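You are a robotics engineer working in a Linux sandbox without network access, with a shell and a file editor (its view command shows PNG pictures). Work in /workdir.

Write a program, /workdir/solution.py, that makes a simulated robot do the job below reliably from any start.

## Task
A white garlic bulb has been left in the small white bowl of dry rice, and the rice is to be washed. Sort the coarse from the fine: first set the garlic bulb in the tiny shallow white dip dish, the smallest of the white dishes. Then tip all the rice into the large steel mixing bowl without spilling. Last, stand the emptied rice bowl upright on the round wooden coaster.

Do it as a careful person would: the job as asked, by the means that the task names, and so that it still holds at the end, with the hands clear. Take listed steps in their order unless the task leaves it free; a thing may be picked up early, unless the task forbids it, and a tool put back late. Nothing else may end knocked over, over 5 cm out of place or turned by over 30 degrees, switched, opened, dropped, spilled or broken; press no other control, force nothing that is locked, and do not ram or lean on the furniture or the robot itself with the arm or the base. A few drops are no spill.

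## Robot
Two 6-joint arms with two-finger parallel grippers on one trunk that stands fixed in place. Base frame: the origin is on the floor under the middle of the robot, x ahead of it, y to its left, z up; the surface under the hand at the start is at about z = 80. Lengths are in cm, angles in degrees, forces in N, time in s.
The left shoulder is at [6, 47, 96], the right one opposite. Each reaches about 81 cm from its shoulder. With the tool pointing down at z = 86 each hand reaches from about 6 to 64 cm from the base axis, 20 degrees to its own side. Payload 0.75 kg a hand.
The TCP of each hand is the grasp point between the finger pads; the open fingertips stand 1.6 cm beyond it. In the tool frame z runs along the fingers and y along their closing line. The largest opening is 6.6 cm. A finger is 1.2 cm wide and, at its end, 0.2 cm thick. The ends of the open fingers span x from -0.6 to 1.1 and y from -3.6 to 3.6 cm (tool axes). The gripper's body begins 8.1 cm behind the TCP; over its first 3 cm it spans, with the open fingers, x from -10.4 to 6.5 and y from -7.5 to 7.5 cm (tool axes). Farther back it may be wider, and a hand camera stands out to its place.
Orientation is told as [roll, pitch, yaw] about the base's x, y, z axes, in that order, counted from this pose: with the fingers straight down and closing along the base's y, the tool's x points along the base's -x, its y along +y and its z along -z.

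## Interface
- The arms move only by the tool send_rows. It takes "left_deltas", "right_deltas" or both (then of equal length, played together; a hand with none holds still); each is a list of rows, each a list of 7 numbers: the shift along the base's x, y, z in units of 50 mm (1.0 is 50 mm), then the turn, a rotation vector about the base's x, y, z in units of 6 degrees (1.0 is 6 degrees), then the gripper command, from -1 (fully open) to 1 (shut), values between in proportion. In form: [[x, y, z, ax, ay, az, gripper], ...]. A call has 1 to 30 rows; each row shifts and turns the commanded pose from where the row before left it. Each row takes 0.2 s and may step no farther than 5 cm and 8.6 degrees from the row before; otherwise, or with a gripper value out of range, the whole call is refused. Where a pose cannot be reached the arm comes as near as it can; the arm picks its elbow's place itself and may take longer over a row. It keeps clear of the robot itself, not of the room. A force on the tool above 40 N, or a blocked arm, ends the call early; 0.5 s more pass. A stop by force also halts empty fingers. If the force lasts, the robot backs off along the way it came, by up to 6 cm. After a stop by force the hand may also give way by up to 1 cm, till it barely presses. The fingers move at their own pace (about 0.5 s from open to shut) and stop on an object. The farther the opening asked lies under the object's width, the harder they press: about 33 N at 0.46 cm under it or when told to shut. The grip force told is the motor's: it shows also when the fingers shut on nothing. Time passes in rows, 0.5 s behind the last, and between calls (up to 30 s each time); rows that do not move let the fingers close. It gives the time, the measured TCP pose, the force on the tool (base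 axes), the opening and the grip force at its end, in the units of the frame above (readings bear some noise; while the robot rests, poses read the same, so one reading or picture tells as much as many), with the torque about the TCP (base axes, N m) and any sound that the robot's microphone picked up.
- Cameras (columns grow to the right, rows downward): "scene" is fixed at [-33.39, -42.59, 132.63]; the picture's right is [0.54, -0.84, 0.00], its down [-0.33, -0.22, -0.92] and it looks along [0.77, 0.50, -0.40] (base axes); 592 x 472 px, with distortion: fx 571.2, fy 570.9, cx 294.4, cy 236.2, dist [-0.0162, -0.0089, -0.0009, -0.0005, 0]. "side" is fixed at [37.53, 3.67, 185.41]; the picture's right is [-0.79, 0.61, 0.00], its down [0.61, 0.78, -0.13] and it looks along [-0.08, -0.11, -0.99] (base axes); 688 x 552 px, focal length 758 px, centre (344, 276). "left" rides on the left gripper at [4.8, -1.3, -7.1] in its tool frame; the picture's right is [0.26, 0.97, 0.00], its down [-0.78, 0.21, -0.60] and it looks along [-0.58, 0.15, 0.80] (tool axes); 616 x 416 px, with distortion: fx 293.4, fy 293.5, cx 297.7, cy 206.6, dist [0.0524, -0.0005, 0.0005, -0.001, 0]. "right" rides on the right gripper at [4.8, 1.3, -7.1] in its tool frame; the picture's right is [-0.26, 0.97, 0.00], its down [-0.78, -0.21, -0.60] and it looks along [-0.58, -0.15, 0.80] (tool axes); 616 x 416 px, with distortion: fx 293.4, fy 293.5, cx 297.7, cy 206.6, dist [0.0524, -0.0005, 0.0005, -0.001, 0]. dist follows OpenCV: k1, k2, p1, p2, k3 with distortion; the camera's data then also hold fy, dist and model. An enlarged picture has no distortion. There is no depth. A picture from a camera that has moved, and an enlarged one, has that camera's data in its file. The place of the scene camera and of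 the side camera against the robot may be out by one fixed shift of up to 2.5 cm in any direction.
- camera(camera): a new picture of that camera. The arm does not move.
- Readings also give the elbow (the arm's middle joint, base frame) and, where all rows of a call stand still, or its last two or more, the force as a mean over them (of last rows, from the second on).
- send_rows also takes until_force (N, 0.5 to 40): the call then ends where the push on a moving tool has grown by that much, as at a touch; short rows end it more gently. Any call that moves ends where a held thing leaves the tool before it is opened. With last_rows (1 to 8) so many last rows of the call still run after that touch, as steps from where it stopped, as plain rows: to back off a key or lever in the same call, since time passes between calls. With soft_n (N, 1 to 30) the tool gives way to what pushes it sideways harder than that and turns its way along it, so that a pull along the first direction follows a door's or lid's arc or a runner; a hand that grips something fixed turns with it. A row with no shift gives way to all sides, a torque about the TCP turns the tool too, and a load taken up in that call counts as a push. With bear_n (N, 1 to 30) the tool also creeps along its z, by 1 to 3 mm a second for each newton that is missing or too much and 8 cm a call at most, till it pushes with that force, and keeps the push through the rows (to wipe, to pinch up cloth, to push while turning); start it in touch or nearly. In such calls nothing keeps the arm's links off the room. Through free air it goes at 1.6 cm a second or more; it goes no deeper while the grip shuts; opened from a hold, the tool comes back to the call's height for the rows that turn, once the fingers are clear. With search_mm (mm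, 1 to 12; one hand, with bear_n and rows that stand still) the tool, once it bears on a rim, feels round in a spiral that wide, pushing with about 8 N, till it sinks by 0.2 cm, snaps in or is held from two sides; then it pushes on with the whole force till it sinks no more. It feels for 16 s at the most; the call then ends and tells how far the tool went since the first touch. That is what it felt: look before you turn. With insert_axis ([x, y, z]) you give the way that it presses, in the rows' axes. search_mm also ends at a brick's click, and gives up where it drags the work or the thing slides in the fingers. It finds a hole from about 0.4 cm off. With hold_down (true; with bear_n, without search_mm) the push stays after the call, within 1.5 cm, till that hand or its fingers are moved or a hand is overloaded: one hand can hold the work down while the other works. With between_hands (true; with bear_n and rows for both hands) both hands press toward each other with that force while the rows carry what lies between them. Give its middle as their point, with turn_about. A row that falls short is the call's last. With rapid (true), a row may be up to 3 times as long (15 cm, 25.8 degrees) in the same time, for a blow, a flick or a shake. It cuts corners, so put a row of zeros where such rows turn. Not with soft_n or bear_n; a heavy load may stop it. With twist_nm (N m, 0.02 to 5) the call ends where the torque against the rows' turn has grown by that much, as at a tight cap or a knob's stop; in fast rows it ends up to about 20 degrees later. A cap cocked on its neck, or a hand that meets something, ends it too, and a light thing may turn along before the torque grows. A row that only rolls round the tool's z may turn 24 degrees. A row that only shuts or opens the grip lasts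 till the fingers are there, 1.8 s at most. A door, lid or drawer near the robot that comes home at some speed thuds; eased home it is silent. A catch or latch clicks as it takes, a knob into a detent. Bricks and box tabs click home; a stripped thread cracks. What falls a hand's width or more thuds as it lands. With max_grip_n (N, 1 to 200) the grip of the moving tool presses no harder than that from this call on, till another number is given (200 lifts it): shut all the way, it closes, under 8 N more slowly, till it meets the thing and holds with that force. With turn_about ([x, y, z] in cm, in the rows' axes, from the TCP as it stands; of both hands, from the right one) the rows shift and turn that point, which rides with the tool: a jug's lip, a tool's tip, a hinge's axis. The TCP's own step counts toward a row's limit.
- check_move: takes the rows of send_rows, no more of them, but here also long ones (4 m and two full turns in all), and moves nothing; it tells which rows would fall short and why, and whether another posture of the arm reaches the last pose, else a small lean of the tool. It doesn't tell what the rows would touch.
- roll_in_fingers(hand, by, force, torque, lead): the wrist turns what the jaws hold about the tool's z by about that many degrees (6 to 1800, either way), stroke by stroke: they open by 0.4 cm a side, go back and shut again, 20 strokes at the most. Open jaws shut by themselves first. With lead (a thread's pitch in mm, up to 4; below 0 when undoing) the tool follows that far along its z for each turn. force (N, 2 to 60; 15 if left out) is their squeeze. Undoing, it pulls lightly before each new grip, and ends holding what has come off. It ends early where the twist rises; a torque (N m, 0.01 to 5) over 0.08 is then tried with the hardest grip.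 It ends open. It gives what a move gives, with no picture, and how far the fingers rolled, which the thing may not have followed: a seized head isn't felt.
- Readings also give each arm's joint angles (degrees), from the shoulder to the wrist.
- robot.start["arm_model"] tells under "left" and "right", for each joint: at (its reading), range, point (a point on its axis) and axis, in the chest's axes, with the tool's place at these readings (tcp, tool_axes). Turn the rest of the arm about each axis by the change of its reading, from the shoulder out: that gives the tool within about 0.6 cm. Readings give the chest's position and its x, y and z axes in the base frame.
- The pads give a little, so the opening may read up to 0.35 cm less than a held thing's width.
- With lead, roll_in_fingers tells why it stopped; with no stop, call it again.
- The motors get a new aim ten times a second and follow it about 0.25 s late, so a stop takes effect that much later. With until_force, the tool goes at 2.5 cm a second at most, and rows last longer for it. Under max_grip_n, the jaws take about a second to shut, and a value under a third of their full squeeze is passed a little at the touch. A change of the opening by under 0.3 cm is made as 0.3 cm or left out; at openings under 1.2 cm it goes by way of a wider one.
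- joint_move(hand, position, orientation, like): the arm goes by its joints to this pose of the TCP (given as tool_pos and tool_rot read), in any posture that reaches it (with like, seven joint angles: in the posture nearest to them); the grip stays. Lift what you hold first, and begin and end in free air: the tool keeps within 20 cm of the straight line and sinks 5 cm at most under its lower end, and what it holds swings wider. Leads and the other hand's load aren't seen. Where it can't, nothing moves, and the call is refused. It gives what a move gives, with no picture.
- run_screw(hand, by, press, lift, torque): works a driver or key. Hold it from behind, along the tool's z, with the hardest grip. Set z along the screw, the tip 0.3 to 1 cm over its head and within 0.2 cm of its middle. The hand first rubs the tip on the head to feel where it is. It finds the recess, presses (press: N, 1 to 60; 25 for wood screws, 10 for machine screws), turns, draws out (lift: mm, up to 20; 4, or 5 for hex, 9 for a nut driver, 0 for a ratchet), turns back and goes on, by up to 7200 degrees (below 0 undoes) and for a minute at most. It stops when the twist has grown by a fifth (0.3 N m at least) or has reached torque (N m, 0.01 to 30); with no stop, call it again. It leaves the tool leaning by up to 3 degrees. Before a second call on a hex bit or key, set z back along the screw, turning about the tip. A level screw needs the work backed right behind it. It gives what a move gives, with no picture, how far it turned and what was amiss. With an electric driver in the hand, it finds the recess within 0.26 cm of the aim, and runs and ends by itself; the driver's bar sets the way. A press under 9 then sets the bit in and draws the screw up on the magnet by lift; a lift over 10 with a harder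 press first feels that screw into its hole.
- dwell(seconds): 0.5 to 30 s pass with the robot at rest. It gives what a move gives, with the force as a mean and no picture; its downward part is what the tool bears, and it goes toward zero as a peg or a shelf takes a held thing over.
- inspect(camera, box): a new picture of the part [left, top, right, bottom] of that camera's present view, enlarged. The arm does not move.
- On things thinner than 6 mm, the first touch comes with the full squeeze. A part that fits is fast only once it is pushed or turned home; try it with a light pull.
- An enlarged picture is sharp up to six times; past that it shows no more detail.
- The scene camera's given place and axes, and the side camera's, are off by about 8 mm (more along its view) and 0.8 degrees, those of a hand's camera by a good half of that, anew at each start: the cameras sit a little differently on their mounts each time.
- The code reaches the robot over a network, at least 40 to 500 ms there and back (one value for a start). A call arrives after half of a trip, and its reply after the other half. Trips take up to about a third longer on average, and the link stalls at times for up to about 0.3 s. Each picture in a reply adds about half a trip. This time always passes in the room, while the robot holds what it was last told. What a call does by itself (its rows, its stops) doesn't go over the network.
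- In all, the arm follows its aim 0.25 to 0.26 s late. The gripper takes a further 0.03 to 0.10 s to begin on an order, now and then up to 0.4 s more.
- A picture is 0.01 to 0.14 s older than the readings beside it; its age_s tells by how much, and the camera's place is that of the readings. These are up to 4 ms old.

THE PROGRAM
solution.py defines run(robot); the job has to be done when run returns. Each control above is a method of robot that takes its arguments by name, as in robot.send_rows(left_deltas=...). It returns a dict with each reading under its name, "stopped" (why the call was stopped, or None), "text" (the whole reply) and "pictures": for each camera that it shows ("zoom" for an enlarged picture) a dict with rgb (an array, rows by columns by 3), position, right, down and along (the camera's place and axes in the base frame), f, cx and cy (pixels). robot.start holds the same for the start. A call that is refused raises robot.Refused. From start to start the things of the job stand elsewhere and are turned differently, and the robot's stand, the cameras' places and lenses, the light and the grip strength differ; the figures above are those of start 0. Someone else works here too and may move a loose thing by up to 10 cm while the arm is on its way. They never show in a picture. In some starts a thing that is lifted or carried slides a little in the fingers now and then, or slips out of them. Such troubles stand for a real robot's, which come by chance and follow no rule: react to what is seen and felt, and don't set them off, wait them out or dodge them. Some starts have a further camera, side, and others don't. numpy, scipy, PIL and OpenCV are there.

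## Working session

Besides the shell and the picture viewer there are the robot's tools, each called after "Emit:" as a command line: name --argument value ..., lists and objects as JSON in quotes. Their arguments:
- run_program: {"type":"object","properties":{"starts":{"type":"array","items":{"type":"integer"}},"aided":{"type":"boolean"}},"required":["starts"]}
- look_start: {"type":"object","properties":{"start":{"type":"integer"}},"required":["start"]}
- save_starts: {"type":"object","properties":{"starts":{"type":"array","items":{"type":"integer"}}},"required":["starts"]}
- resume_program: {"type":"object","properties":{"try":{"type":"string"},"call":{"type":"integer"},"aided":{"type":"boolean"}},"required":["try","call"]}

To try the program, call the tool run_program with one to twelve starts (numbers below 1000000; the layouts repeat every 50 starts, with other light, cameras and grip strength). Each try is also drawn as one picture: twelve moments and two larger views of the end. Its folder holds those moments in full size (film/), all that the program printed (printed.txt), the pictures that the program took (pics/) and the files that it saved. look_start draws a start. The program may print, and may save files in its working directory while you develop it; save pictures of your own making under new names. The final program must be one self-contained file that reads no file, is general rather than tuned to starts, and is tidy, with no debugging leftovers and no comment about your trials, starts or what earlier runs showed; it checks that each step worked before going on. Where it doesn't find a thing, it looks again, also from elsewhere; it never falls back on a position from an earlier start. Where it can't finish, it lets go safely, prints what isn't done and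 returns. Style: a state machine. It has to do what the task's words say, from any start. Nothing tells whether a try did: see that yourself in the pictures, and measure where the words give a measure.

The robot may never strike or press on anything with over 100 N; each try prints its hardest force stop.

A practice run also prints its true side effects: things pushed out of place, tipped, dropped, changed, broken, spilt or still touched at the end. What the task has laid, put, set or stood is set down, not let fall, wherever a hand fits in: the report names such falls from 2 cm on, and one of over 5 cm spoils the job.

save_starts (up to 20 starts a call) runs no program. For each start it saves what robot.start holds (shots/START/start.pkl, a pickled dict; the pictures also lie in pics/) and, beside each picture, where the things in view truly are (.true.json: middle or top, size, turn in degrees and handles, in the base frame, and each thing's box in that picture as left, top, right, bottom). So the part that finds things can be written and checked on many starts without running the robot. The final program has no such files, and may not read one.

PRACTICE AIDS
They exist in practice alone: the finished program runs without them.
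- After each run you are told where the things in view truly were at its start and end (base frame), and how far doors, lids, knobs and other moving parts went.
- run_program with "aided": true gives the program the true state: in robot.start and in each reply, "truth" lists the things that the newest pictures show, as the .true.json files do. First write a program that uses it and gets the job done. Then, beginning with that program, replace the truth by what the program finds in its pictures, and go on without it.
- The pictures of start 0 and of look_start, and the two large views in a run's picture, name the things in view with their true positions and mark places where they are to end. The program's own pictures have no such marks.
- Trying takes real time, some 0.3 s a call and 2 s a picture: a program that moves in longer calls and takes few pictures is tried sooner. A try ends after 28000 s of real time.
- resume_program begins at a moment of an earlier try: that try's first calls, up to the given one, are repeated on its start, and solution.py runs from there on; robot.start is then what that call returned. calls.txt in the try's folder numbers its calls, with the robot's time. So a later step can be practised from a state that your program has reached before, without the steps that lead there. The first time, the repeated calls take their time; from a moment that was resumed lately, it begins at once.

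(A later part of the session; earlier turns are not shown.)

```bash
cd /workdir && ls && wc -l src/*.py && cat dev/build.sh && cat src/p0_head.py src/p1_geom.py src/p2_view.py
```

```text
__pycache__
dev
pics
runs
shots
solution.py
src
start0
   30 src/p0_head.py
  143 src/p1_geom.py
  246 src/p2_view.py
  132 src/p3_find.py
  172 src/p4_hand.py
  152 src/p5_plan.py
  376 src/p6_job.py
 1251 total
#!/bin/bash
cd /workdir; cat src/p[0-6]_*.py "$@" dev/logwrap.py > solution.py; python3 -m py_compile solution.py
"""Garlic into the dip dish, rice into the steel bowl, rice bowl onto the coaster.

The arms' readings are a few degrees off, so every picture of a hand camera is
located on the speckled counter top, and the camera's mount is measured on the
fingertips. All poses are in that counter frame: cm, degrees, the top at z = 80.
"""
from collections import namedtuple

import cv2
import numpy as np
from scipy.ndimage import gaussian_filter1d, map_coordinates
from scipy.optimize import least_squares
from scipy.spatial import KDTree
from scipy.spatial.transform import Rotation

TOP = 80.0
UP = np.array([0.0, 0.0, 1.0])
TOOL_DOWN = np.diag([-1.0, 1.0, -1.0])
FULL_OPENING = 6.6
HOVER = 97.0        # the TCP's height on the way from one thing to the next
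CARRY = 95.5        # the least height of the rice bowl and of its hand over the steel bowl
IMPOSSIBLE = 100.0  # the cost of a path that leaves the arm's range or hits a thing

Kind = namedtuple("Kind", "name radius height")
BOWL = Kind("rice bowl", 5.8, 5.7)
DISH = Kind("dip dish", 4.25, 3.0)
STEEL = Kind("steel bowl", 12.9, 12.5)
COASTER = Kind("coaster", 5.3, 1.4)
GARLIC = Kind("garlic bulb", 2.8, 5.8)


# ------------------------------------------------------------------ geometry

def turn(rotvec):
    """Rotation matrix (or matrices) of a rotation vector in degrees."""
    matrices = Rotation.from_rotvec(np.reshape(rotvec, (-1, 3)), degrees=True).as_matrix()
    return matrices.reshape(np.shape(rotvec) + (3,))


def rotvec_of(matrix):
    rotvecs = Rotation.from_matrix(np.reshape(matrix, (-1, 3, 3))).as_rotvec(degrees=True)
    return rotvecs.reshape(np.shape(matrix)[:-1])


def about(axis, angle):
    return turn(np.multiply.outer(angle, np.eye(3)["xyz".index(axis)]))


def heading(angle):
    """Level unit vector(s) at this angle from the x axis."""
    a = np.radians(angle)
    return np.stack([np.cos(a), np.sin(a), np.zeros_like(a)], -1)


def bearing(vector):
    return np.degrees(np.arctan2(vector[..., 1], vector[..., 0]))


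def wrap(angle):
    return (angle + 180.0) % 360.0 - 180.0


def at_height(point, z):
    return np.array([point[0], point[1], z])


def apart(a, b):
    return float(np.hypot(a[0] - b[0], a[1] - b[1]))


def nearest_rotation(matrix):
    u, _, vt = np.linalg.svd(matrix)
    return u @ vt


class Pose(namedtuple("Pose", "p R")):
    """A place and its axes (the columns of R), or a stack of such."""

    def __matmul__(self, other):
        return Pose(self.p + (self.R @ other.p[..., None])[..., 0], self.R @ other.R)

    def inverse(self):
        return Pose(-self.R.T @ self.p, self.R.T)

    def carry(self, points):
        return self.p[..., None, :] + np.asarray(points) @ np.swapaxes(self.R, -1, -2)

    def shifted(self, shift):
        return Pose(self.p + shift, self.R)

    def toward(self, other, share):
        return Pose(self.p + share * (other.p - self.p),
                    turn(share * rotvec_of(other.R @ np.swapaxes(self.R, -1, -2))) @ self.R)

    def backed(self, z):
        """The pose drawn back along its own z axis to this height."""
        along = self.R[..., 2]
        return self.shifted(along * ((z - self.p[..., 2]) / along[..., 2])[..., None])

    def pick(self, index):
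        return Pose(self.p[index], self.R[index])

    def distance(self, other):
        """How far away the other pose is, in cm and in degrees."""
        return np.linalg.norm(other.p - self.p), np.linalg.norm(rotvec_of(other.R @ self.R.T))


def path_through(*poses):
    """Poses on the straight ways between stacks of poses, along a new last axis."""
    ends = [Pose(pose.p[..., None, :], pose.R[..., None, :, :]) for pose in poses]
    legs = [a.toward(b, np.linspace(0, 1, 6)[:, None]) for a, b in zip(ends, ends[1:])]
    return Pose(np.concatenate([leg.p for leg in legs], -2), np.concatenate([leg.R for leg in legs], -3))


def leaning(yaw, lean):
    """The tool's axes when it points down and, by the lean, forward in the direction of the yaw."""
    return about("z", yaw) @ about("y", -lean) @ TOOL_DOWN


class Arm:
    """Waist, shoulder, elbow and a three-joint wrist; all angles are 0 with the arm straight up."""

    def __init__(self, model, chest):
        shoulder, elbow, wrist = (np.array(model["point"][i]) for i in (1, 3, 5))
        tcp = np.array(model["tcp"])
        self.shoulder = shoulder + chest
        self.upper = np.linalg.norm(elbow - shoulder)
        self.fore = np.linalg.norm(wrist - elbow)
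        self.hand = np.linalg.norm(tcp - wrist)
        self.start = Pose(tcp + chest, nearest_rotation(np.array(model["tool_axes"]).T))
        used = [0, 1, 3, 4, 5, 6]
        self.limits = np.array(model["range"])[used]
        zero = self.angles(self.start) - np.array(model["at"])[used]
        self.limits[[1, 2, 4]] += zero[[1, 2, 4], None]

    def wrist(self, pose):
        return pose.p - self.hand * pose.R[..., 2]

    def angles(self, pose):
        """Joint angles of one pose, or of a stack of poses."""
        reach = self.wrist(pose) - self.shoulder
        out, up = np.hypot(reach[..., 0], reach[..., 1]), reach[..., 2]
        cosine = (out ** 2 + up ** 2 - self.upper ** 2 - self.fore ** 2) / (2 * self.upper * self.fore)
        bend = np.arccos(np.clip(cosine, -1, 1))
        lean = np.arctan2(out, up) - np.arctan2(self.fore * np.sin(bend), self.upper + self.fore * np.cos(bend))
        waist, lean, bend = bearing(reach), np.degrees(lean), np.degrees(bend)
        w = np.swapaxes(about("z", waist) @ about("y", lean + bend), -1, -2) @ pose.R
        wrist = np.degrees([np.arctan2(w[..., 1, 2], w[..., 0, 2]),
                            np.arccos(np.clip(w[..., 2, 2], -1, 1)),
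                            np.arctan2(w[..., 2, 1], -w[..., 2, 0])])
        return np.stack([waist, lean, bend, *wrist], -1)

    def pose(self, q):
        upper = about("z", q[0]) @ about("y", q[1])
        fore = upper @ about("y", q[2])
        tool = fore @ about("z", q[3]) @ about("y", q[4]) @ about("z", q[5])
        return Pose(self.shoulder + self.upper * upper[:, 2] + self.fore * fore[:, 2] + self.hand * tool[:, 2], tool)

    def skeleton(self, pose):
        """Points along the upper arm and the forearm at one pose, or at a stack of poses."""
        q = self.angles(pose)
        elbow = self.shoulder + self.upper * (about("z", q[..., 0]) @ about("y", q[..., 1]))[..., None, :, 2]
        share = np.linspace(0, 1, 7)[:, None]
        return np.concatenate([elbow + share * (end - elbow)
                               for end in (self.shoulder, self.wrist(pose)[..., None, :])], -2)

    def slack(self, pose):
        """What is left of the arm's reach at a pose, in cm; five degrees of a joint's range count as 1 cm."""
        q = self.angles(pose)
        joints = np.minimum(q - self.limits[:, 0], self.limits[:, 1] - q).min(-1) / 5
        stretch = self.upper + self.fore - np.linalg.norm(self.wrist(pose) - self.shoulder, axis=-1)
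        return np.minimum(joints, stretch)


# ------------------------------------------------------------------ pictures

def sample(image, uv):
    return map_coordinates(image, [uv[..., 1], uv[..., 0]], order=1, mode="nearest")


def blur(image, sigma):
    return cv2.GaussianBlur(image, (0, 0), sigma)


def told_pose(picture):
    axes = np.array([picture["right"], picture["down"], picture["along"]]).T
    return Pose(np.array(picture["position"], float), nearest_rotation(axes))


class Lens:
    def __init__(self, picture):
        f = picture["f"]
        self.matrix = np.array([[f, 0, picture["cx"]], [0, picture.get("fy", f), picture["cy"]], [0, 0, 1.0]])
        self.dist = np.array(picture.get("dist", np.zeros(5)), float)

    def pixels(self, points):
        """Pixels of points that are given in the camera's axes."""
        depth = np.maximum(points[..., 2], 1e-3)
        x, y = np.clip(points[..., 0] / depth, -3, 3), np.clip(points[..., 1] / depth, -3, 3)
        k1, k2, p1, p2, _ = self.dist
        r2 = x * x + y * y
        radial = 1 + k1 * r2 + k2 * np.minimum(r2, 2) ** 2
        x, y = (x * radial + 2 * p1 * x * y + p2 * (r2 + 2 * x * x),
                y * radial + 2 * p2 * x * y + p1 * (r2 + 2 * y * y))
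        return np.stack([x, y], -1) * np.diag(self.matrix)[:2] + self.matrix[:2, 2]


class Grid:
    """A level raster over a part of the counter."""

    def __init__(self, low, high, step):
        self.low, self.step = np.floor(np.array(low[:2]) / step) * step, step
        columns, rows = np.ceil((np.array(high[:2]) - self.low) / step).astype(int)
        self.shape = (rows, columns)

    @classmethod
    def around(cls, centre, half, step):
        return cls(np.array(centre[:2]) - half, np.array(centre[:2]) + half, step)

    def points(self, z):
        rows, columns = np.indices(self.shape)
        return np.stack([self.low[0] + columns * self.step, self.low[1] + rows * self.step,
                         np.full(self.shape, z)], -1)

    def place(self, cell):
        return self.low + np.asarray(cell, float) * self.step

    def best(self, score):
        row, column = np.unravel_index(np.argmax(score), self.shape)
        return self.place((column, row)), float(score[row, column])


class View:
    """A hand camera's picture, with the camera's pose and the pixels that nothing on the hand hides."""

    def __init__(self, picture, pose):
        self.rgb = picture["rgb"].astype(np.float32)
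        self.grey = cv2.cvtColor(self.rgb, cv2.COLOR_RGB2GRAY)
        self.light = np.log(self.grey + 10)
        self.lens = Lens(picture)
        self.pose = pose
        self.clear = np.ones(self.grey.shape, np.uint8)

    def pixels(self, points):
        return self.lens.pixels((np.asarray(points) - self.pose.p) @ self.pose.R)

    def hide(self, points):
        """Leave out the convex body with these corners."""
        ahead = (points - self.pose.p) @ self.pose.R[:, 2] > 0.5
        if ahead.sum() >= 3:
            cv2.fillConvexPoly(self.clear, cv2.convexHull(self.pixels(points[ahead]).astype(np.int32)), 0)

    def shows(self, points):
        uv = self.pixels(points)
        return map_coordinates(self.clear, [uv[..., 1], uv[..., 0]], order=0) > 0

    def plan(self, image, grid, z):
        """The image as seen straight down onto the level z, and where it is valid."""
        points = grid.points(z)
        uv = self.pixels(points).astype(np.float32)
        ray = points - self.pose.p
        steep = -ray[..., 2] > 0.3 * np.linalg.norm(ray, axis=-1)
        valid = cv2.remap(self.clear, uv, None, cv2.INTER_NEAREST) & steep
        return cv2.remap(image, uv, None, cv2.INTER_LINEAR, borderMode=cv2.BORDER_REPLICATE), valid


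def finger_outline():
    """Points on the three edges that outline each open finger, the edges' directions, and the finger's side."""
    near, far = np.array([0.93, 3.29, 1.6]), np.array([-0.07, 3.27, 1.6])
    edges = [(near + 2.5 * np.array([0.21, 0.40, -1]), near, 32), (near, far, 8),
             (far, far + 3 * np.array([-0.326, 0.079, -1]), 32)]
    rows = [(np.array([1, side, 1]) * (a + t * (b - a)), np.array([1, side, 1]) * (b - a), side)
            for side in (1, -1) for a, b, count in edges for t in np.linspace(0.11, 0.89, count)]
    return [np.array(column) for column in zip(*rows)]


def finger_corners(opening, side):
    """Corners of a convex body round one finger, in the tool frame."""
    sections = [(1.8, -0.3, 1.15, 0.4), (-1.5, -1.3, 1.85, 1.6), (-3.5, -2.0, 2.4, 3.6), (-6.3, -2.0, 2.0, 3.6)]
    return np.array([(x, side * (opening / 2 + y), z) for z, x0, x1, thick in sections
                     for x in (x0, x1) for y in (-0.2, thick)])


def measure_mount(views, nominal):
    """The camera's pose in the tool frame, from the outline of the dark, open fingers; None if it isn't seen."""
    lens = views[0].lens
    image = np.max([view.grey for view in views], axis=0)
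    points, along, side = finger_outline()

    def mount(x):
        return Pose(nominal.p + x[:3], turn(x[3:]) @ nominal.R)

    def outline(x):
        camera = mount(x)
        uv = lens.pixels((points - camera.p) @ camera.R)
        tangent = lens.pixels((points + 0.02 * along - camera.p) @ camera.R) - uv
        tangent /= np.linalg.norm(tangent, axis=1, keepdims=True)
        return uv, np.stack([-tangent[:, 1], tangent[:, 0]], 1) * side[:, None]

    across = np.arange(-1.3, 1.31, 0.08)
    shifts = np.stack(np.meshgrid(across, across, np.arange(-1.5, 1.51, 0.15)), -1).reshape(-1, 3) @ nominal.R.T
    uv = lens.pixels((points - nominal.p - shifts[:, None]) @ nominal.R)
    outward = outline(np.zeros(6))[1]
    light = np.log(blur(image, 1.0) + 10)
    contrast = np.clip(sample(light, uv + 2.5 * outward) - sample(light, uv - 2.5 * outward), -0.5, 0.7).mean(1)
    if contrast.max() < 0.35:
        return None
    x = np.r_[shifts[contrast.argmax()], 0, 0, 0]
    for span in (5, 3, 2):
        uv, outward = outline(x)
        offsets = np.arange(-span - 2, span + 2.01, 0.25)
        profile = sample(image, uv[:, None] + outward[:, None] * offsets[:, None])
        profile = profile.reshape(-1, 4, len(offsets)).mean(1)
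        slope = gaussian_filter1d(profile, 3, axis=1, order=1) / np.sqrt(profile + 10)
        edge = uv + outward * np.repeat(offsets[slope[:, 8:-8].argmax(1) + 8], 4)[:, None]

        def misfit(x):
            off = ((outline(x)[0] - edge) * outward).sum(1).reshape(-1, 4).mean(1)
            return np.r_[off / 0.4, x[:3] / 2, x[3:] / 0.8]

        x = least_squares(misfit, x, loss="cauchy").x
    return mount(x)


class Counter:
    """A map of the counter top's speckles, on which pictures are located."""

    Spots = namedtuple("Spots", "places rays looks")
    MIN_MATCHES = 15

    def __init__(self):
        self.sift = cv2.SIFT_create(1500, contrastThreshold=0.02)
        self.sheets = []

    @staticmethod
    def onto_top(pose, rays):
        way = rays @ pose.R.T
        return pose.p[:2] + way[:, :2] * ((TOP - pose.p[2]) / way[:, 2:])

    def spots(self, view):
        grid = Grid.around(view.pose.p + 12 * view.pose.R[:, 2], 30, 0.1)
        plan, valid = view.plan(view.grey, grid, TOP)
        keys, looks = self.sift.detectAndCompute(plan.astype(np.uint8), cv2.erode(valid, np.ones((9, 9))))
        places = grid.place(np.array([key.pt for key in keys]).reshape(-1, 2))
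        rays = (np.c_[places, np.full(len(places), TOP)] - view.pose.p) @ view.pose.R
        return self.Spots(places, rays, looks)

    def match(self, a, b, within):
        """Indices of the spots that two sheets share and that lie in one plane."""
        if min(len(a.places), len(b.places)) < self.MIN_MATCHES:
            return None
        pairs = np.array([(m.queryIdx, m.trainIdx) for m, second in cv2.BFMatcher().knnMatch(a.looks, b.looks, k=2)
                          if m.distance < 0.78 * second.distance], int).reshape(-1, 2)
        pairs = pairs[np.linalg.norm(a.places[pairs[:, 0]] - b.places[pairs[:, 1]], axis=1) < within]
        if len(pairs) < self.MIN_MATCHES:
            return None
        _, flat = cv2.findHomography(a.places[pairs[:, 0]], b.places[pairs[:, 1]], cv2.RANSAC, 0.12)
        if flat is None or flat.sum() < self.MIN_MATCHES:
            return None
        pairs = pairs[flat.ravel() > 0]
        return pairs[:: 1 + len(pairs) // 80].T

    def build(self, groups):
        """Locate the first views on each other; each group is of one hand and has much the same error."""
        views = [view for group in groups for view in group]
        owner = [i for i, group in enumerate(groups) for _ in group]
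        sheets = [self.spots(view) for view in views]
        links = [(i, j, sheets[i].rays[pairs[0]], sheets[j].rays[pairs[1]])
                 for i in range(len(views)) for j in range(i)
                 if (pairs := self.match(sheets[i], sheets[j], 9.0)) is not None]

        def poses(x):
            own = x.reshape(-1, 6)[:len(views)]
            return [Pose(view.pose.p + d, R @ view.pose.R) for view, d, R in zip(views, own[:, :3], turn(own[:, 3:]))]

        def misfit(x, spread):
            now = poses(x)
            own, common = np.split(x.reshape(-1, 6), [len(views)])
            gaps = [(self.onto_top(now[i], a) - self.onto_top(now[j], b)) * 30 / (now[i].p[2] - TOP)
                    for i, j, a, b in links]
            gaps = np.concatenate(gaps + [np.zeros((0, 2))]).ravel() / spread
            return np.r_[gaps / (1 + gaps ** 2) ** 0.25, ((own - common[owner]) / np.repeat([0.15, 0.6], 3)).ravel(),
                         (common / np.repeat([0.8, 4.0], 3)).ravel()]

        x = np.zeros(6 * (len(views) + len(groups)))
        for spread in (0.4, 0.06):
            x = least_squares(misfit, x, args=(spread,), max_nfev=15).x
        for view, pose, sheet in zip(views, poses(x), sheets):
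            view.pose = pose
            self.sheets.append(sheet._replace(places=self.onto_top(pose, sheet.rays)))
        return len(links)

    def locate(self, view, remember):
        """Put the view's pose right; False if too little of the known counter shows."""
        sheet = self.spots(view)
        found = [(sheet.rays[pairs[0]], known.places[pairs[1]]) for known in self.sheets
                 if (pairs := self.match(sheet, known, 5.0)) is not None]
        if not found:
            return False
        rays, places = (np.concatenate(column) for column in zip(*found))

        def pose(x):
            return Pose(view.pose.p + x[:3], turn(x[3:]) @ view.pose.R)

        def misfit(x, spread):
            gaps = (self.onto_top(pose(x), rays) - places).ravel() / spread
            return np.r_[gaps, x[:3] / 0.7, x[3:] / 1.5]

        x = np.zeros(6)
        for spread in (0.5, 0.08):
            x = least_squares(misfit, x, args=(spread,), loss="soft_l1").x
        agreeing = np.linalg.norm(self.onto_top(pose(x), rays) - places, axis=1) < 0.15
        if agreeing.sum() < max(25, 0.5 * len(rays)) or np.linalg.norm(x[:3]) > 3 or np.linalg.norm(x[3:]) > 8:
            return False
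        view.pose = pose(x)
        if remember and len(self.sheets) < 16:
            self.sheets.append(sheet._replace(places=self.onto_top(view.pose, sheet.rays)))
        return True
```

```bash
cd /workdir && cat src/p3_find.py src/p4_hand.py
```

```text
# ------------------------------------------------------------------ finding things

def ramp(value, low, high):
    return np.clip((value - low) / (high - low), 0, 1)


def warmth(view):
    red, _, blue = cv2.split(blur(view.rgb, 1.0) + 4)
    return (red - blue) / (red + blue)


def speckle(light, size):
    return blur(np.abs(light - blur(light, size)), size)


def surface(view, kind):
    """For each pixel, how much it looks like what the thing is made of (0 to 1)."""
    red, green, _ = cv2.split(blur(view.rgb, 1.0) + 4)
    if kind is COASTER:
        return ramp(warmth(view), 0.15, 0.3) * ramp(green / red, 0.4, 0.5) * ramp(green / red, 0.95, 0.85)
    pale = ramp(np.abs(warmth(view)), 0.25, 0.15)
    if kind is STEEL:
        return pale * ramp(speckle(blur(view.light, 0.8), 2.5), 0.05, 0.025) * ramp(green, 25, 45)
    granite = np.median(view.grey[view.clear > 0])
    return pale * ramp(blur(view.grey, 1.0) / min(granite, 100), 1.15, 1.5)


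def ring_mean(image, radius, twofold=False):
    """For each cell, the mean of the image on the ring round it; twofold weighs it by twice the direction."""
    size = int(radius) + 2
    y, x = np.mgrid[-size:size + 1, -size:size + 1]
    ring = np.clip(1.5 - np.abs(np.hypot(x, y) - radius), 0, 1)
    ring /= ring.sum()
    if not twofold:
        return cv2.filter2D(image.astype(np.float32), -1, ring, borderType=cv2.BORDER_CONSTANT)
    twice = 2 * np.arctan2(y, x)
    return sum(cv2.filter2D(part.astype(np.float32), -1, ring * weight, borderType=cv2.BORDER_CONSTANT)
               for part, weight in ((image.real, np.cos(twice)), (image.imag, np.sin(twice))))


def rim_scores(views, kind, grid, base=TOP):
    """For each cell, how well the views show the thing's rim round it (about 1 at best)."""
    total, seen = np.zeros(grid.shape), np.zeros(grid.shape)
    z, radius, gap = base + kind.height, kind.radius / grid.step, (1.6 if kind is STEEL else 0.6) / grid.step
    for view in views:
        stuff = surface(view, kind)
        shade, valid = view.plan(stuff if kind is COASTER else view.light, grid, z)
        stuff = view.plan(stuff, grid, z)[0]
        dy, dx = np.gradient(blur(shade, 0.8))
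        edge = (dx + 1j * dy) ** 2 / (dx * dx + dy * dy + 0.02 ** 2)
        outside = np.maximum(ring_mean(valid, radius + 2 * gap), 0.2)
        inside = np.maximum(ring_mean(valid, radius - gap), 0.2)
        share = ring_mean(valid, radius)
        contrast = (ring_mean(stuff * valid, radius - gap) / inside
                    - 0.6 * ring_mean(stuff * valid, radius + 2 * gap) / outside)
        total += share * (0.6 * ring_mean(edge * valid, radius - 0.5, True) + 0.5 * share * contrast)
        seen += share * share
    return total / (seen + 0.08)


def garlic_scores(view, grid):
    """For each cell, how well the view shows a smooth, cream ball there that stands out all round (0 to 1)."""
    z = TOP + 3.0
    light, valid = view.plan(view.light, grid, z)
    warm = warmth(view)
    warm = view.plan(warm - np.median(warm[view.clear > 0]), grid, z)[0]
    rough = ramp(speckle(blur(light, 0.07 / grid.step), 0.2 / grid.step), 0.022, 0.05)
    skin = valid * (1 - rough) * ramp(warm, 0.015, 0.04) * ramp(warm, 0.2, 0.13)

    def mean(image, *radii):
        return np.mean([ring_mean(image, radius / grid.step) for radius in radii], axis=0)

    seen = np.maximum(mean(valid, 2.7, 3.0), 0.7)
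    brighter = mean(light, 1.0, 1.8) - mean(light * valid, 2.7, 3.0) / seen
    return mean(skin, 1.0, 1.5, 2.0) * mean(rough * valid, 2.7, 3.0) / seen * ramp(brighter, -0.1, 0.1)


def rice_area(view, foot):
    """How many square cm of grains lie in the upright rice bowl; None if its floor isn't in view."""
    grid = Grid.around(foot, 5.0, 0.05)
    light, valid = view.plan(view.light, grid, foot[2] + 1.0)
    floor = np.linalg.norm(grid.points(0.0)[..., :2] - foot[:2], axis=-1) < 3.2
    if valid[floor].mean() < 0.9:
        return None
    grains = speckle(blur(light, 1.0), 3.0) > 0.035
    return float((grains & floor & (valid > 0)).sum() * grid.step ** 2)


def fit_rim(view, kind, guess):
    """The middle of a white vessel's foot, from the edge of its rim near the guess; None if that edge isn't there."""
    outward, eye = heading(np.arange(0.0, 360.0, 3.0)), view.pose.p
    centre = guess + UP * (kind.height - 0.05)
    for span in (0.7, 0.3):
        offsets = np.arange(-span - 0.1, span + 0.101, 0.02)
        rim = centre + outward * kind.radius
        lines = rim[:, None] + outward[:, None] * offsets[:, None]
        wall_hidden = ((eye - rim) * outward).sum(1) < 0.15 * (eye[2] - centre[2])
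        visible = view.shows(lines).all(1) & wall_hidden
        drop = -gaussian_filter1d(sample(view.light, view.pixels(lines)), 2.5, axis=1, order=1)[:, 5:-5]
        edge = (rim + outward * offsets[5:-5][drop.argmax(1), None])[visible & (drop.max(1) > 0.012), :2]
        if len(edge) < 20:
            return None
        fit = least_squares(lambda x: np.r_[np.linalg.norm(edge - x[:2], axis=1) - kind.radius - x[2], 3 * x[2]] / 0.04,
                            [*centre[:2], 0.0], loss="soft_l1")
        centre = at_height(fit.x, centre[2])
    round_edge = (np.abs(fit.fun[:-1]) < 2.5).sum() >= max(20, 0.65 * visible.sum())
    right_size = abs(fit.x[2]) < 0.1 + 0.25 * kind.radius / (eye[2] - centre[2])
    return at_height(centre, guess[2]) if round_edge and right_size else None


def sight(views, kind, grid, others):
    """The foot of the thing where the views show it on the grid, away from the other things; None if nowhere."""
    free = np.ones(grid.shape, bool)
    for other, place in others.items():
        free &= np.linalg.norm(grid.points(0.0)[..., :2] - place[:2], axis=-1) > other.radius
    if kind is GARLIC:
        place, score = grid.best(garlic_scores(views[-1], grid) * free)
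        return at_height(place, TOP) if score > 0.55 else None
    if kind in (STEEL, COASTER):
        place, score = grid.best(rim_scores(views, kind, grid) * free)
        return at_height(place, TOP) if score > (0.42 if kind is STEEL else 0.62) else None
    for base in (TOP, TOP + COASTER.height) if kind is BOWL else (TOP,):
        scores = rim_scores(views, kind, grid, base) * free
        for _ in range(3):
            place, score = grid.best(scores)
            guess = at_height(place, base)
            feet = [foot for view in views if (foot := fit_rim(view, kind, guess)) is not None]
            if score > 0.35 and len(feet) >= (2 if len(views) > 3 else 1):
                return np.median(feet, axis=0)
            scores *= np.linalg.norm(grid.points(0.0)[..., :2] - place, axis=-1) > 2.0
    return None

# ------------------------------------------------------------------ a hand

class Trouble(Exception):
    """A step could not be done as planned."""


class Hopeless(Exception):
    """The job cannot be finished."""


# What a hand holds: its corners in the tool frame, the range of the opening on it, where it stood,
# the tool's pose there and the TCP's height for carrying it.
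Load = namedtuple("Load", "kind body thinnest thickest foot origin height")


class Hand:
    """Moves one arm in the counter frame, making up for the error of its readings and for its joints' friction."""

    FRICTION = np.array([0.13, 1.1, 0.4, 0.05, 0.18, 0.05])
    SETTLING_ROWS = 4

    def __init__(self, robot, side, counter):
        self.robot, self.side, self.counter = robot, side, counter
        self.sign = 1 if side == "left" else -1
        self.reply = robot.start
        self.arm = Arm(robot.start["arm_model"][side], np.array(robot.start["chest position"]))
        self.told_mount = self.mount = self.arm.start.inverse() @ told_pose(robot.start["pictures"][side])
        self.shift, self.tilt = np.zeros(3), np.eye(3)
        self.command = self.reading
        self.sag, self.sense = np.zeros(6), np.zeros(6)
        self.grip = -1.0
        self.load = None
        self.home = Pose(np.array([30.0, 50.0 * self.sign, 116.0]), TOOL_DOWN)

    @property
    def reading(self):
        rotation = Rotation.from_euler("xyz", self.reply[self.side + "_tool_rot"], degrees=True)
        return Pose(np.array(self.reply[self.side + "_tool_pos"], float), rotation.as_matrix() @ TOOL_DOWN)

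    @property
    def pose(self):
        reading = self.reading
        return Pose(reading.p + self.shift, self.tilt @ reading.R)

    @property
    def opening(self):
        return self.reply[self.side + "_width"]

    def as_read(self, pose):
        return Pose(pose.p - self.shift, self.tilt.T @ pose.R)

    def slack(self, pose):
        return self.arm.slack(self.as_read(pose))

    def view_of(self, picture):
        """The picture with the camera's presumed pose, and what the tool read when it was taken."""
        reading = told_pose(picture) @ self.told_mount.inverse()
        tool = Pose(reading.p + self.shift, self.tilt @ reading.R)
        view = View(picture, tool @ self.mount)
        for side in (1, -1):
            view.hide(tool.carry(finger_corners(self.opening, side)))
        return view, reading

    def adopt(self, view, reading):
        tool = view.pose @ self.mount.inverse()
        self.shift, self.tilt = tool.p - reading.p, tool.R @ reading.R.T

    def picture(self):
        return self.robot.camera(camera=self.side)["pictures"][self.side]

    def look(self, remember=False, hidden=()):
        """Take a picture, less the hidden bodies, and learn from it where the hand truly is."""
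        view, reading = self.view_of(self.picture())
        for body in hidden:
            view.hide(body)
        if self.load is not None:
            view.hide(self.pose.carry(self.load.body))
        view.located = self.counter.locate(view, remember)
        if view.located:
            self.adopt(view, reading)
        return view

    def send(self, commands, **options):
        """Play commanded poses, one a row."""
        rows = []
        for command in commands:
            shift, spin = command.p - self.command.p, rotvec_of(command.R @ self.command.R.T)
            parts = int(max(np.linalg.norm(shift) / 4.8, np.linalg.norm(spin) / 8.4)) + 1
            rows += [[float(v) for v in (*shift / parts / 5, *spin / parts / 6, self.grip)]] * parts
            self.command = command
        for first in range(0, len(rows), 30):
            self.reply = self.robot.send_rows(**{self.side + "_deltas": rows[first:first + 30]}, **options)
            if self.reply["stopped"] or "out of reach" in self.reply["text"]:
                self.command, self.sag, self.sense = self.reading, np.zeros(6), np.zeros(6)
                raise Trouble(f"the {self.side} arm fell short: {self.reply['stopped'] or 'out of reach'}")

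    def move(self, *goals, pace=3.0, spin=6.0, free=True):
        """Go through the goals at so many cm and degrees a row. In free air, learn from what is left over."""
        steps, last = [], self.pose
        for goal in goals:
            far, turned = last.distance(goal)
            count = max(1, int(np.ceil(max(far / pace, turned / spin))))
            steps += [last.toward(goal, (i + 1) / count) for i in range(count)]
            last = goal
        before, commands = self.arm.angles(self.reading), []
        for step in steps:
            q = self.arm.angles(self.as_read(step))
            change = wrap(q - before)
            moving = np.abs(change) > 0.08
            self.sense = np.where(moving, np.sign(change), self.sense)
            before = np.where(moving, q, before)
            commands.append(self.arm.pose(q + self.sag + self.FRICTION * self.sense))
        self.send(commands + commands[-1:] * self.SETTLING_ROWS)
        if free:
            left_over = wrap(q - self.arm.angles(self.reading))
            self.sag = np.clip(self.sag + np.clip(left_over, -1.5, 1.5), -4, 4)

    def arc_to(self, goal):
        """Poses on the way to the goal by the joints, which keeps them in range."""
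        low, high = self.arm.limits.T + [[3], [-3]]
        start, end = self.arm.angles(self.reading), np.clip(self.arm.angles(self.as_read(goal)), low, high)
        count = int(np.abs(end - start).max() / 5) + 1
        steps = [self.arm.pose(q) for q in np.linspace(start, end, count + 1)[1:]]
        return [Pose(step.p + self.shift, self.tilt @ step.R) for step in steps]

    def swing(self, goal):
        """Go from one pose high above the things to another."""
        self.move(*self.arc_to(goal), pace=4.0, spin=7.5)

    def withdraw(self):
        """Draw back along the fingers to the height at which the hand travels."""
        pose = self.pose
        if pose.p[2] < HOVER - 1 and pose.R[2, 2] < -0.5:
            self.move(pose.backed(min(pose.p[2] + 3, HOVER)), pace=0.8)
            self.move(pose.backed(HOVER), pace=2.0)

    def park(self):
        if self.pose.distance(self.home)[0] > 4:
            self.withdraw()
            self.swing(self.home)

    def rise(self):
        """Lift the load straight up to the height for carrying it."""
        pose = self.pose
        if pose.p[2] < self.load.height - 0.5:
            self.move(pose.shifted(UP * (self.load.height - pose.p[2])), pace=0.8)

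    def lower(self, goal):
        """Come down to the goal in two steps; the first takes up the play in the joints."""
        self.move(goal.shifted(UP * 1.0), pace=0.8)
        self.move(goal, pace=0.4)

    def set_down(self, goal, above, below):
        """Lower the load past the goal until it bears on something; False if it doesn't."""
        self.move(goal.shifted(UP * (above + 1.0)), pace=1.0)
        self.move(goal.shifted(UP * above), pace=0.5)
        for height in np.arange(above - 0.4, -below - 0.01, -0.4):
            aim = goal.shifted(UP * height)
            self.move(aim, pace=0.4, free=False)
            if self.pose.p[2] - aim.p[2] > 0.55:
                self.move(self.pose, free=False)
                return True
        return False

    def set_opening(self, opening, force=200):
        self.grip = 1 - 2 * min(opening, FULL_OPENING) / FULL_OPENING
        self.send([self.command] * (5 if force < 200 else 3), max_grip_n=force)

    def holds(self):
        """Whether the fingers stand as they do with the load between them."""
        return self.load is not None and self.load.thinnest < self.opening < self.load.thickest
```

```bash
cd /workdir && cat src/p5_plan.py
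```

```text
# ------------------------------------------------------------------ choosing poses

def ring(radius, z, count=12):
    return radius * heading(np.arange(count) * 360.0 / count) + z * UP


def lattice(*axes):
    return np.stack(np.meshgrid(*axes), -1).reshape(-1, len(axes)).astype(float)


HAND_BODY = np.array(
    [(x, side * y, z) for x, y in ((-10.4, 3), (-7, 3), (-3.5, 7.5), (3.5, 7.5), (6.5, 3))
     for side in (1, -1) for z in (-8.1, -11.5)]
    + [(x, y, -4.0) for x in (-2.0, 2.4) for y in (-4.5, 4.5)] + [(6.5, 0, -6.0)]
    + [*ring(4.5, -16.0, 6), *ring(4.5, -21.0, 6)])
PAD = np.array([0.43, 0.0, 1.0])
GARLIC_BODY = PAD + np.concatenate([ring(1.2, -3.4), ring(2.4, -1.5), ring(2.9, 0.0), ring(1.9, 1.6)])
BOWL_BODY = np.concatenate([ring(6.0, 5.8), ring(5.5, 3.3), ring(4.5, 1.5), ring(2.8, 0.0)])
YAWS = np.arange(-180.0, 180.0, 10.0)
TILTS = np.arange(55.0, 126.0, 10.0)


def strain(hand, path, body, things):
    """The cost of how near paths of the tool come to the arm's limits, a straight wrist and the things."""
    q = hand.arm.angles(hand.as_read(path))
    spares = [hand.slack(path), (q[..., 4] - 8) / 5, (60 - np.abs(np.diff(q, axis=-2)).max(-1)) / 5]
    points = path.carry(body) if things else None
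    for kind, place in things.items():
        beside = np.linalg.norm(points[..., :2] - place[:2], axis=-1) - kind.radius
        spares.append(np.maximum(beside, points[..., 2] - place[2] - kind.height).min(-1))
    least = np.array([spare.min(-1) for spare in spares])
    return (np.maximum(2.5 - least, 0) ** 2 + IMPOSSIBLE * (least < 0)).sum(0)


def hull_points(hand, poses):
    """Points on the arm, the hand and its load at each of these poses."""
    body = [*HAND_BODY, PAD, *(hand.load.body if hand.load else ())]
    return np.concatenate([part for pose in poses
                           for part in (hand.arm.skeleton(hand.as_read(pose)), pose.carry(body))])


def views_from_above(hand, target):
    """Poses from which the hand's camera looks down on the target, the best first."""
    shoulder = hand.arm.shoulder
    way, far = bearing(target - shoulder), apart(target, shoulder)
    for short, reach, across, z in ((2.5, 53, 0, 101), (6, 47, 0, 110), (10, 46, 8, 108), (10, 46, -8, 108)):
        place = at_height(shoulder + heading(way) * min(far - short, reach) + heading(way + 90) * across, z)
        slant = np.degrees(np.arctan2(apart(place, target), place[2] - target[2]))
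        yield Pose(place, leaning(bearing(target - place), max(slant - 8, 0)))


def views_from_aside(hand, steel, busy):
    """Poses, clear of the other arm's busy points, from which the hand's camera sees the steel bowl, the best first."""
    places = lattice([24, 32, 40], hand.sign * np.arange(-12, 56, 6), [106, 112, 118])
    way = steel + UP * STEEL.height - places
    level = np.hypot(way[:, 0], way[:, 1])
    lean = np.maximum(np.degrees(np.arctan2(level, -way[:, 2])) - 35, 0)
    poses = Pose(places, leaning(bearing(way) - bearing(TOOL_DOWN @ hand.mount.R[:, 2]), lean))
    eyes, arm = (poses @ hand.mount).p[:, None, None], KDTree(busy)
    sight_lines = eyes + (steel + ring(STEEL.radius, STEEL.height)[:, None] - eyes) * np.linspace(0.2, 1, 20)[:, None]
    hidden = (arm.query(sight_lines)[0].min(-1) < 3.5).mean(-1)
    cost = 0.08 * np.linalg.norm(way, axis=1) + 0.1 * lean + 0.15 * np.maximum(20 - level, 0) + 8 * hidden
    tried = []
    for i in np.argsort(cost):
        pose = poses.pick(i)
        fresh = len(tried) < 4 and all(np.linalg.norm(pose.p - place) > 10 for place in tried)
        if fresh and hand.slack(pose) > 1 and arm.query(hull_points(hand, hand.arc_to(pose)))[0].min() > 13:
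            tried.append(pose.p)
            yield pose


def plan_peek(hand, view, kind, foot, above, things):
    """A pose near the given one at which the camera of this view sees the thing past the fingers and the load."""
    x, y, yaw, lean = lattice(np.arange(-10, 3, 2), np.arange(-10, 11, 2), [-30, 0, 30], [0, 15, 30]).T
    if hand.load.kind is GARLIC:
        lean *= 0
    upright = np.cross(above.R[:, 2], -UP)
    axes = about("z", yaw) @ turn(np.outer(lean, upright / max(np.linalg.norm(upright), 0.5))) @ above.R
    poses = Pose(above.p + np.c_[x, y, 0.05 * lean], axes)
    cameras = poses @ hand.mount
    outline = (foot + ring(kind.radius + 1, kind.height, 24) - cameras.p[:, None]) @ cameras.R
    shown = view.shows(view.pose.carry(outline)).mean(-1)
    cost = strain(hand, path_through(above, poses), np.concatenate([HAND_BODY, hand.load.body]), things)
    cost += 0.3 * np.hypot(x, y) + 0.03 * (np.abs(yaw) + lean) - 12 * np.minimum(shown, 0.8)
    return poses.pick(cost.argmin())


def plan_pinch(hand, point, things, yaw_wish=None):
    """The cheapest pose with the pads round the point and a level closing line, and its cost."""
    yaw, lean = (grid.ravel() for grid in np.meshgrid(YAWS, np.arange(0.0, 51.0, 5.0)))
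    axes = leaning(yaw, lean)
    poses = Pose(point - axes @ PAD, axes)
    cost = strain(hand, path_through(poses, poses.backed(HOVER)), HAND_BODY, things)
    cost += 0.08 * lean + 0.01 * np.abs(wrap(yaw - bearing(point - hand.arm.shoulder)))
    if yaw_wish is not None:
        cost += 4 * np.sin(np.radians(yaw - yaw_wish)) ** 2
    return cost.min(), poses.pick(cost.argmin())


def rim_grip(lean):
    """The tool's pose in the rice bowl's frame: one finger inside the wall, one outside, leaning along the rim."""
    axes = about("y", 12.0) @ about("x", lean) @ about("z", 90 * np.sign(lean)) @ TOOL_DOWN
    middle = np.array([5.5, -0.005 * lean, BOWL.height - 1.05])
    return Pose(middle - axes @ [PAD[0], 0, 1.6 - 1.05 / np.cos(np.radians(lean))], axes)


def laden_body(grip):
    return np.concatenate([HAND_BODY, grip.inverse().carry(BOWL_BODY)])


def raised(hand, stand, foot):
    """The tool's pose when the bowl is lifted from this foot to its carrying height, a little toward the shoulder."""
    return stand.shifted(UP * (CARRY - foot[2]) + 4 * heading(bearing(hand.arm.shoulder - foot)))


def plan_stand(hand, grip, foot, link, things):
    """The cheapest tool pose with the bowl standing at the foot, on a way to or from the link pose, and its cost."""
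    poses = Pose(foot, about("z", YAWS)) @ grip
    cost = strain(hand, path_through(poses, raised(hand, poses, foot), link), laden_body(grip), things)
    cost += strain(hand, path_through(poses, poses.backed(HOVER)), HAND_BODY, things)
    away_from_robot = np.maximum(hand.arm.wrist(poses)[:, 0] - foot[0] + 4, 0)
    cost += 0.5 * away_from_robot + 0.002 * np.linalg.norm(rotvec_of(poses.R @ link.R.T), axis=-1)
    return cost.min(), poses.pick(cost.argmin())


def plan_pours(hand, grip, steel):
    """The cheapest ways to tip the bowl over the steel bowl, each as its cost and a tool pose for every tilt."""
    lip, way, short = (grid.reshape(-1, 1) for grid in np.meshgrid(np.arange(120.0, 241.0, 10.0), YAWS, [0, 2, 4, 6]))
    axes = about("z", way) @ about("y", TILTS) @ about("z", -lip)
    spot = steel - 1.5 * heading(way) + short[..., None] * heading(bearing(hand.arm.shoulder - steel))
    bowls = Pose(spot, axes) @ Pose(-BOWL.radius * heading(lip) - BOWL.height * UP, np.eye(3))
    tools = bowls @ grip
    lift = CARRY - tools.p[..., 2] - (tools.R[..., 2, :] @ laden_body(grip).T).min(-1)
    tools = tools.shifted(UP * lift[..., None])
    fall = steel[2] + lift[:, -2] - CARRY
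    cost = strain(hand, tools, None, {}) + 0.15 * (np.linalg.norm(spot - steel, axis=-1)[:, 0] - 1.5) ** 2
    cost += 0.04 * fall ** 2 + 0.01 * np.abs(lip[:, 0] - 180)
    return [(cost[i], tools.pick(i)) for i in np.argsort(cost)[:8]]


def plan_grip(hands, bowl, steel, coaster, things):
    """The hand, the grip and the tool's pose on the bowl with which the rest of the job is easiest, and its cost."""
    plans = []
    for hand in hands:
        for lean in (25, 35, 45, -25, -35, -45):
            grip = rim_grip(lean)
            for cost, pour in plan_pours(hand, grip, steel)[:3]:
                taking, pose = plan_stand(hand, grip, bowl, pour.pick(0), things)
                leaving, _ = plan_stand(hand, grip, coaster, pour.pick(0), things)
                plans.append((cost + taking + leaving + 0.04 * abs(lean), hand, grip, pose))
    return min(plans, key=lambda plan: plan[0])
```

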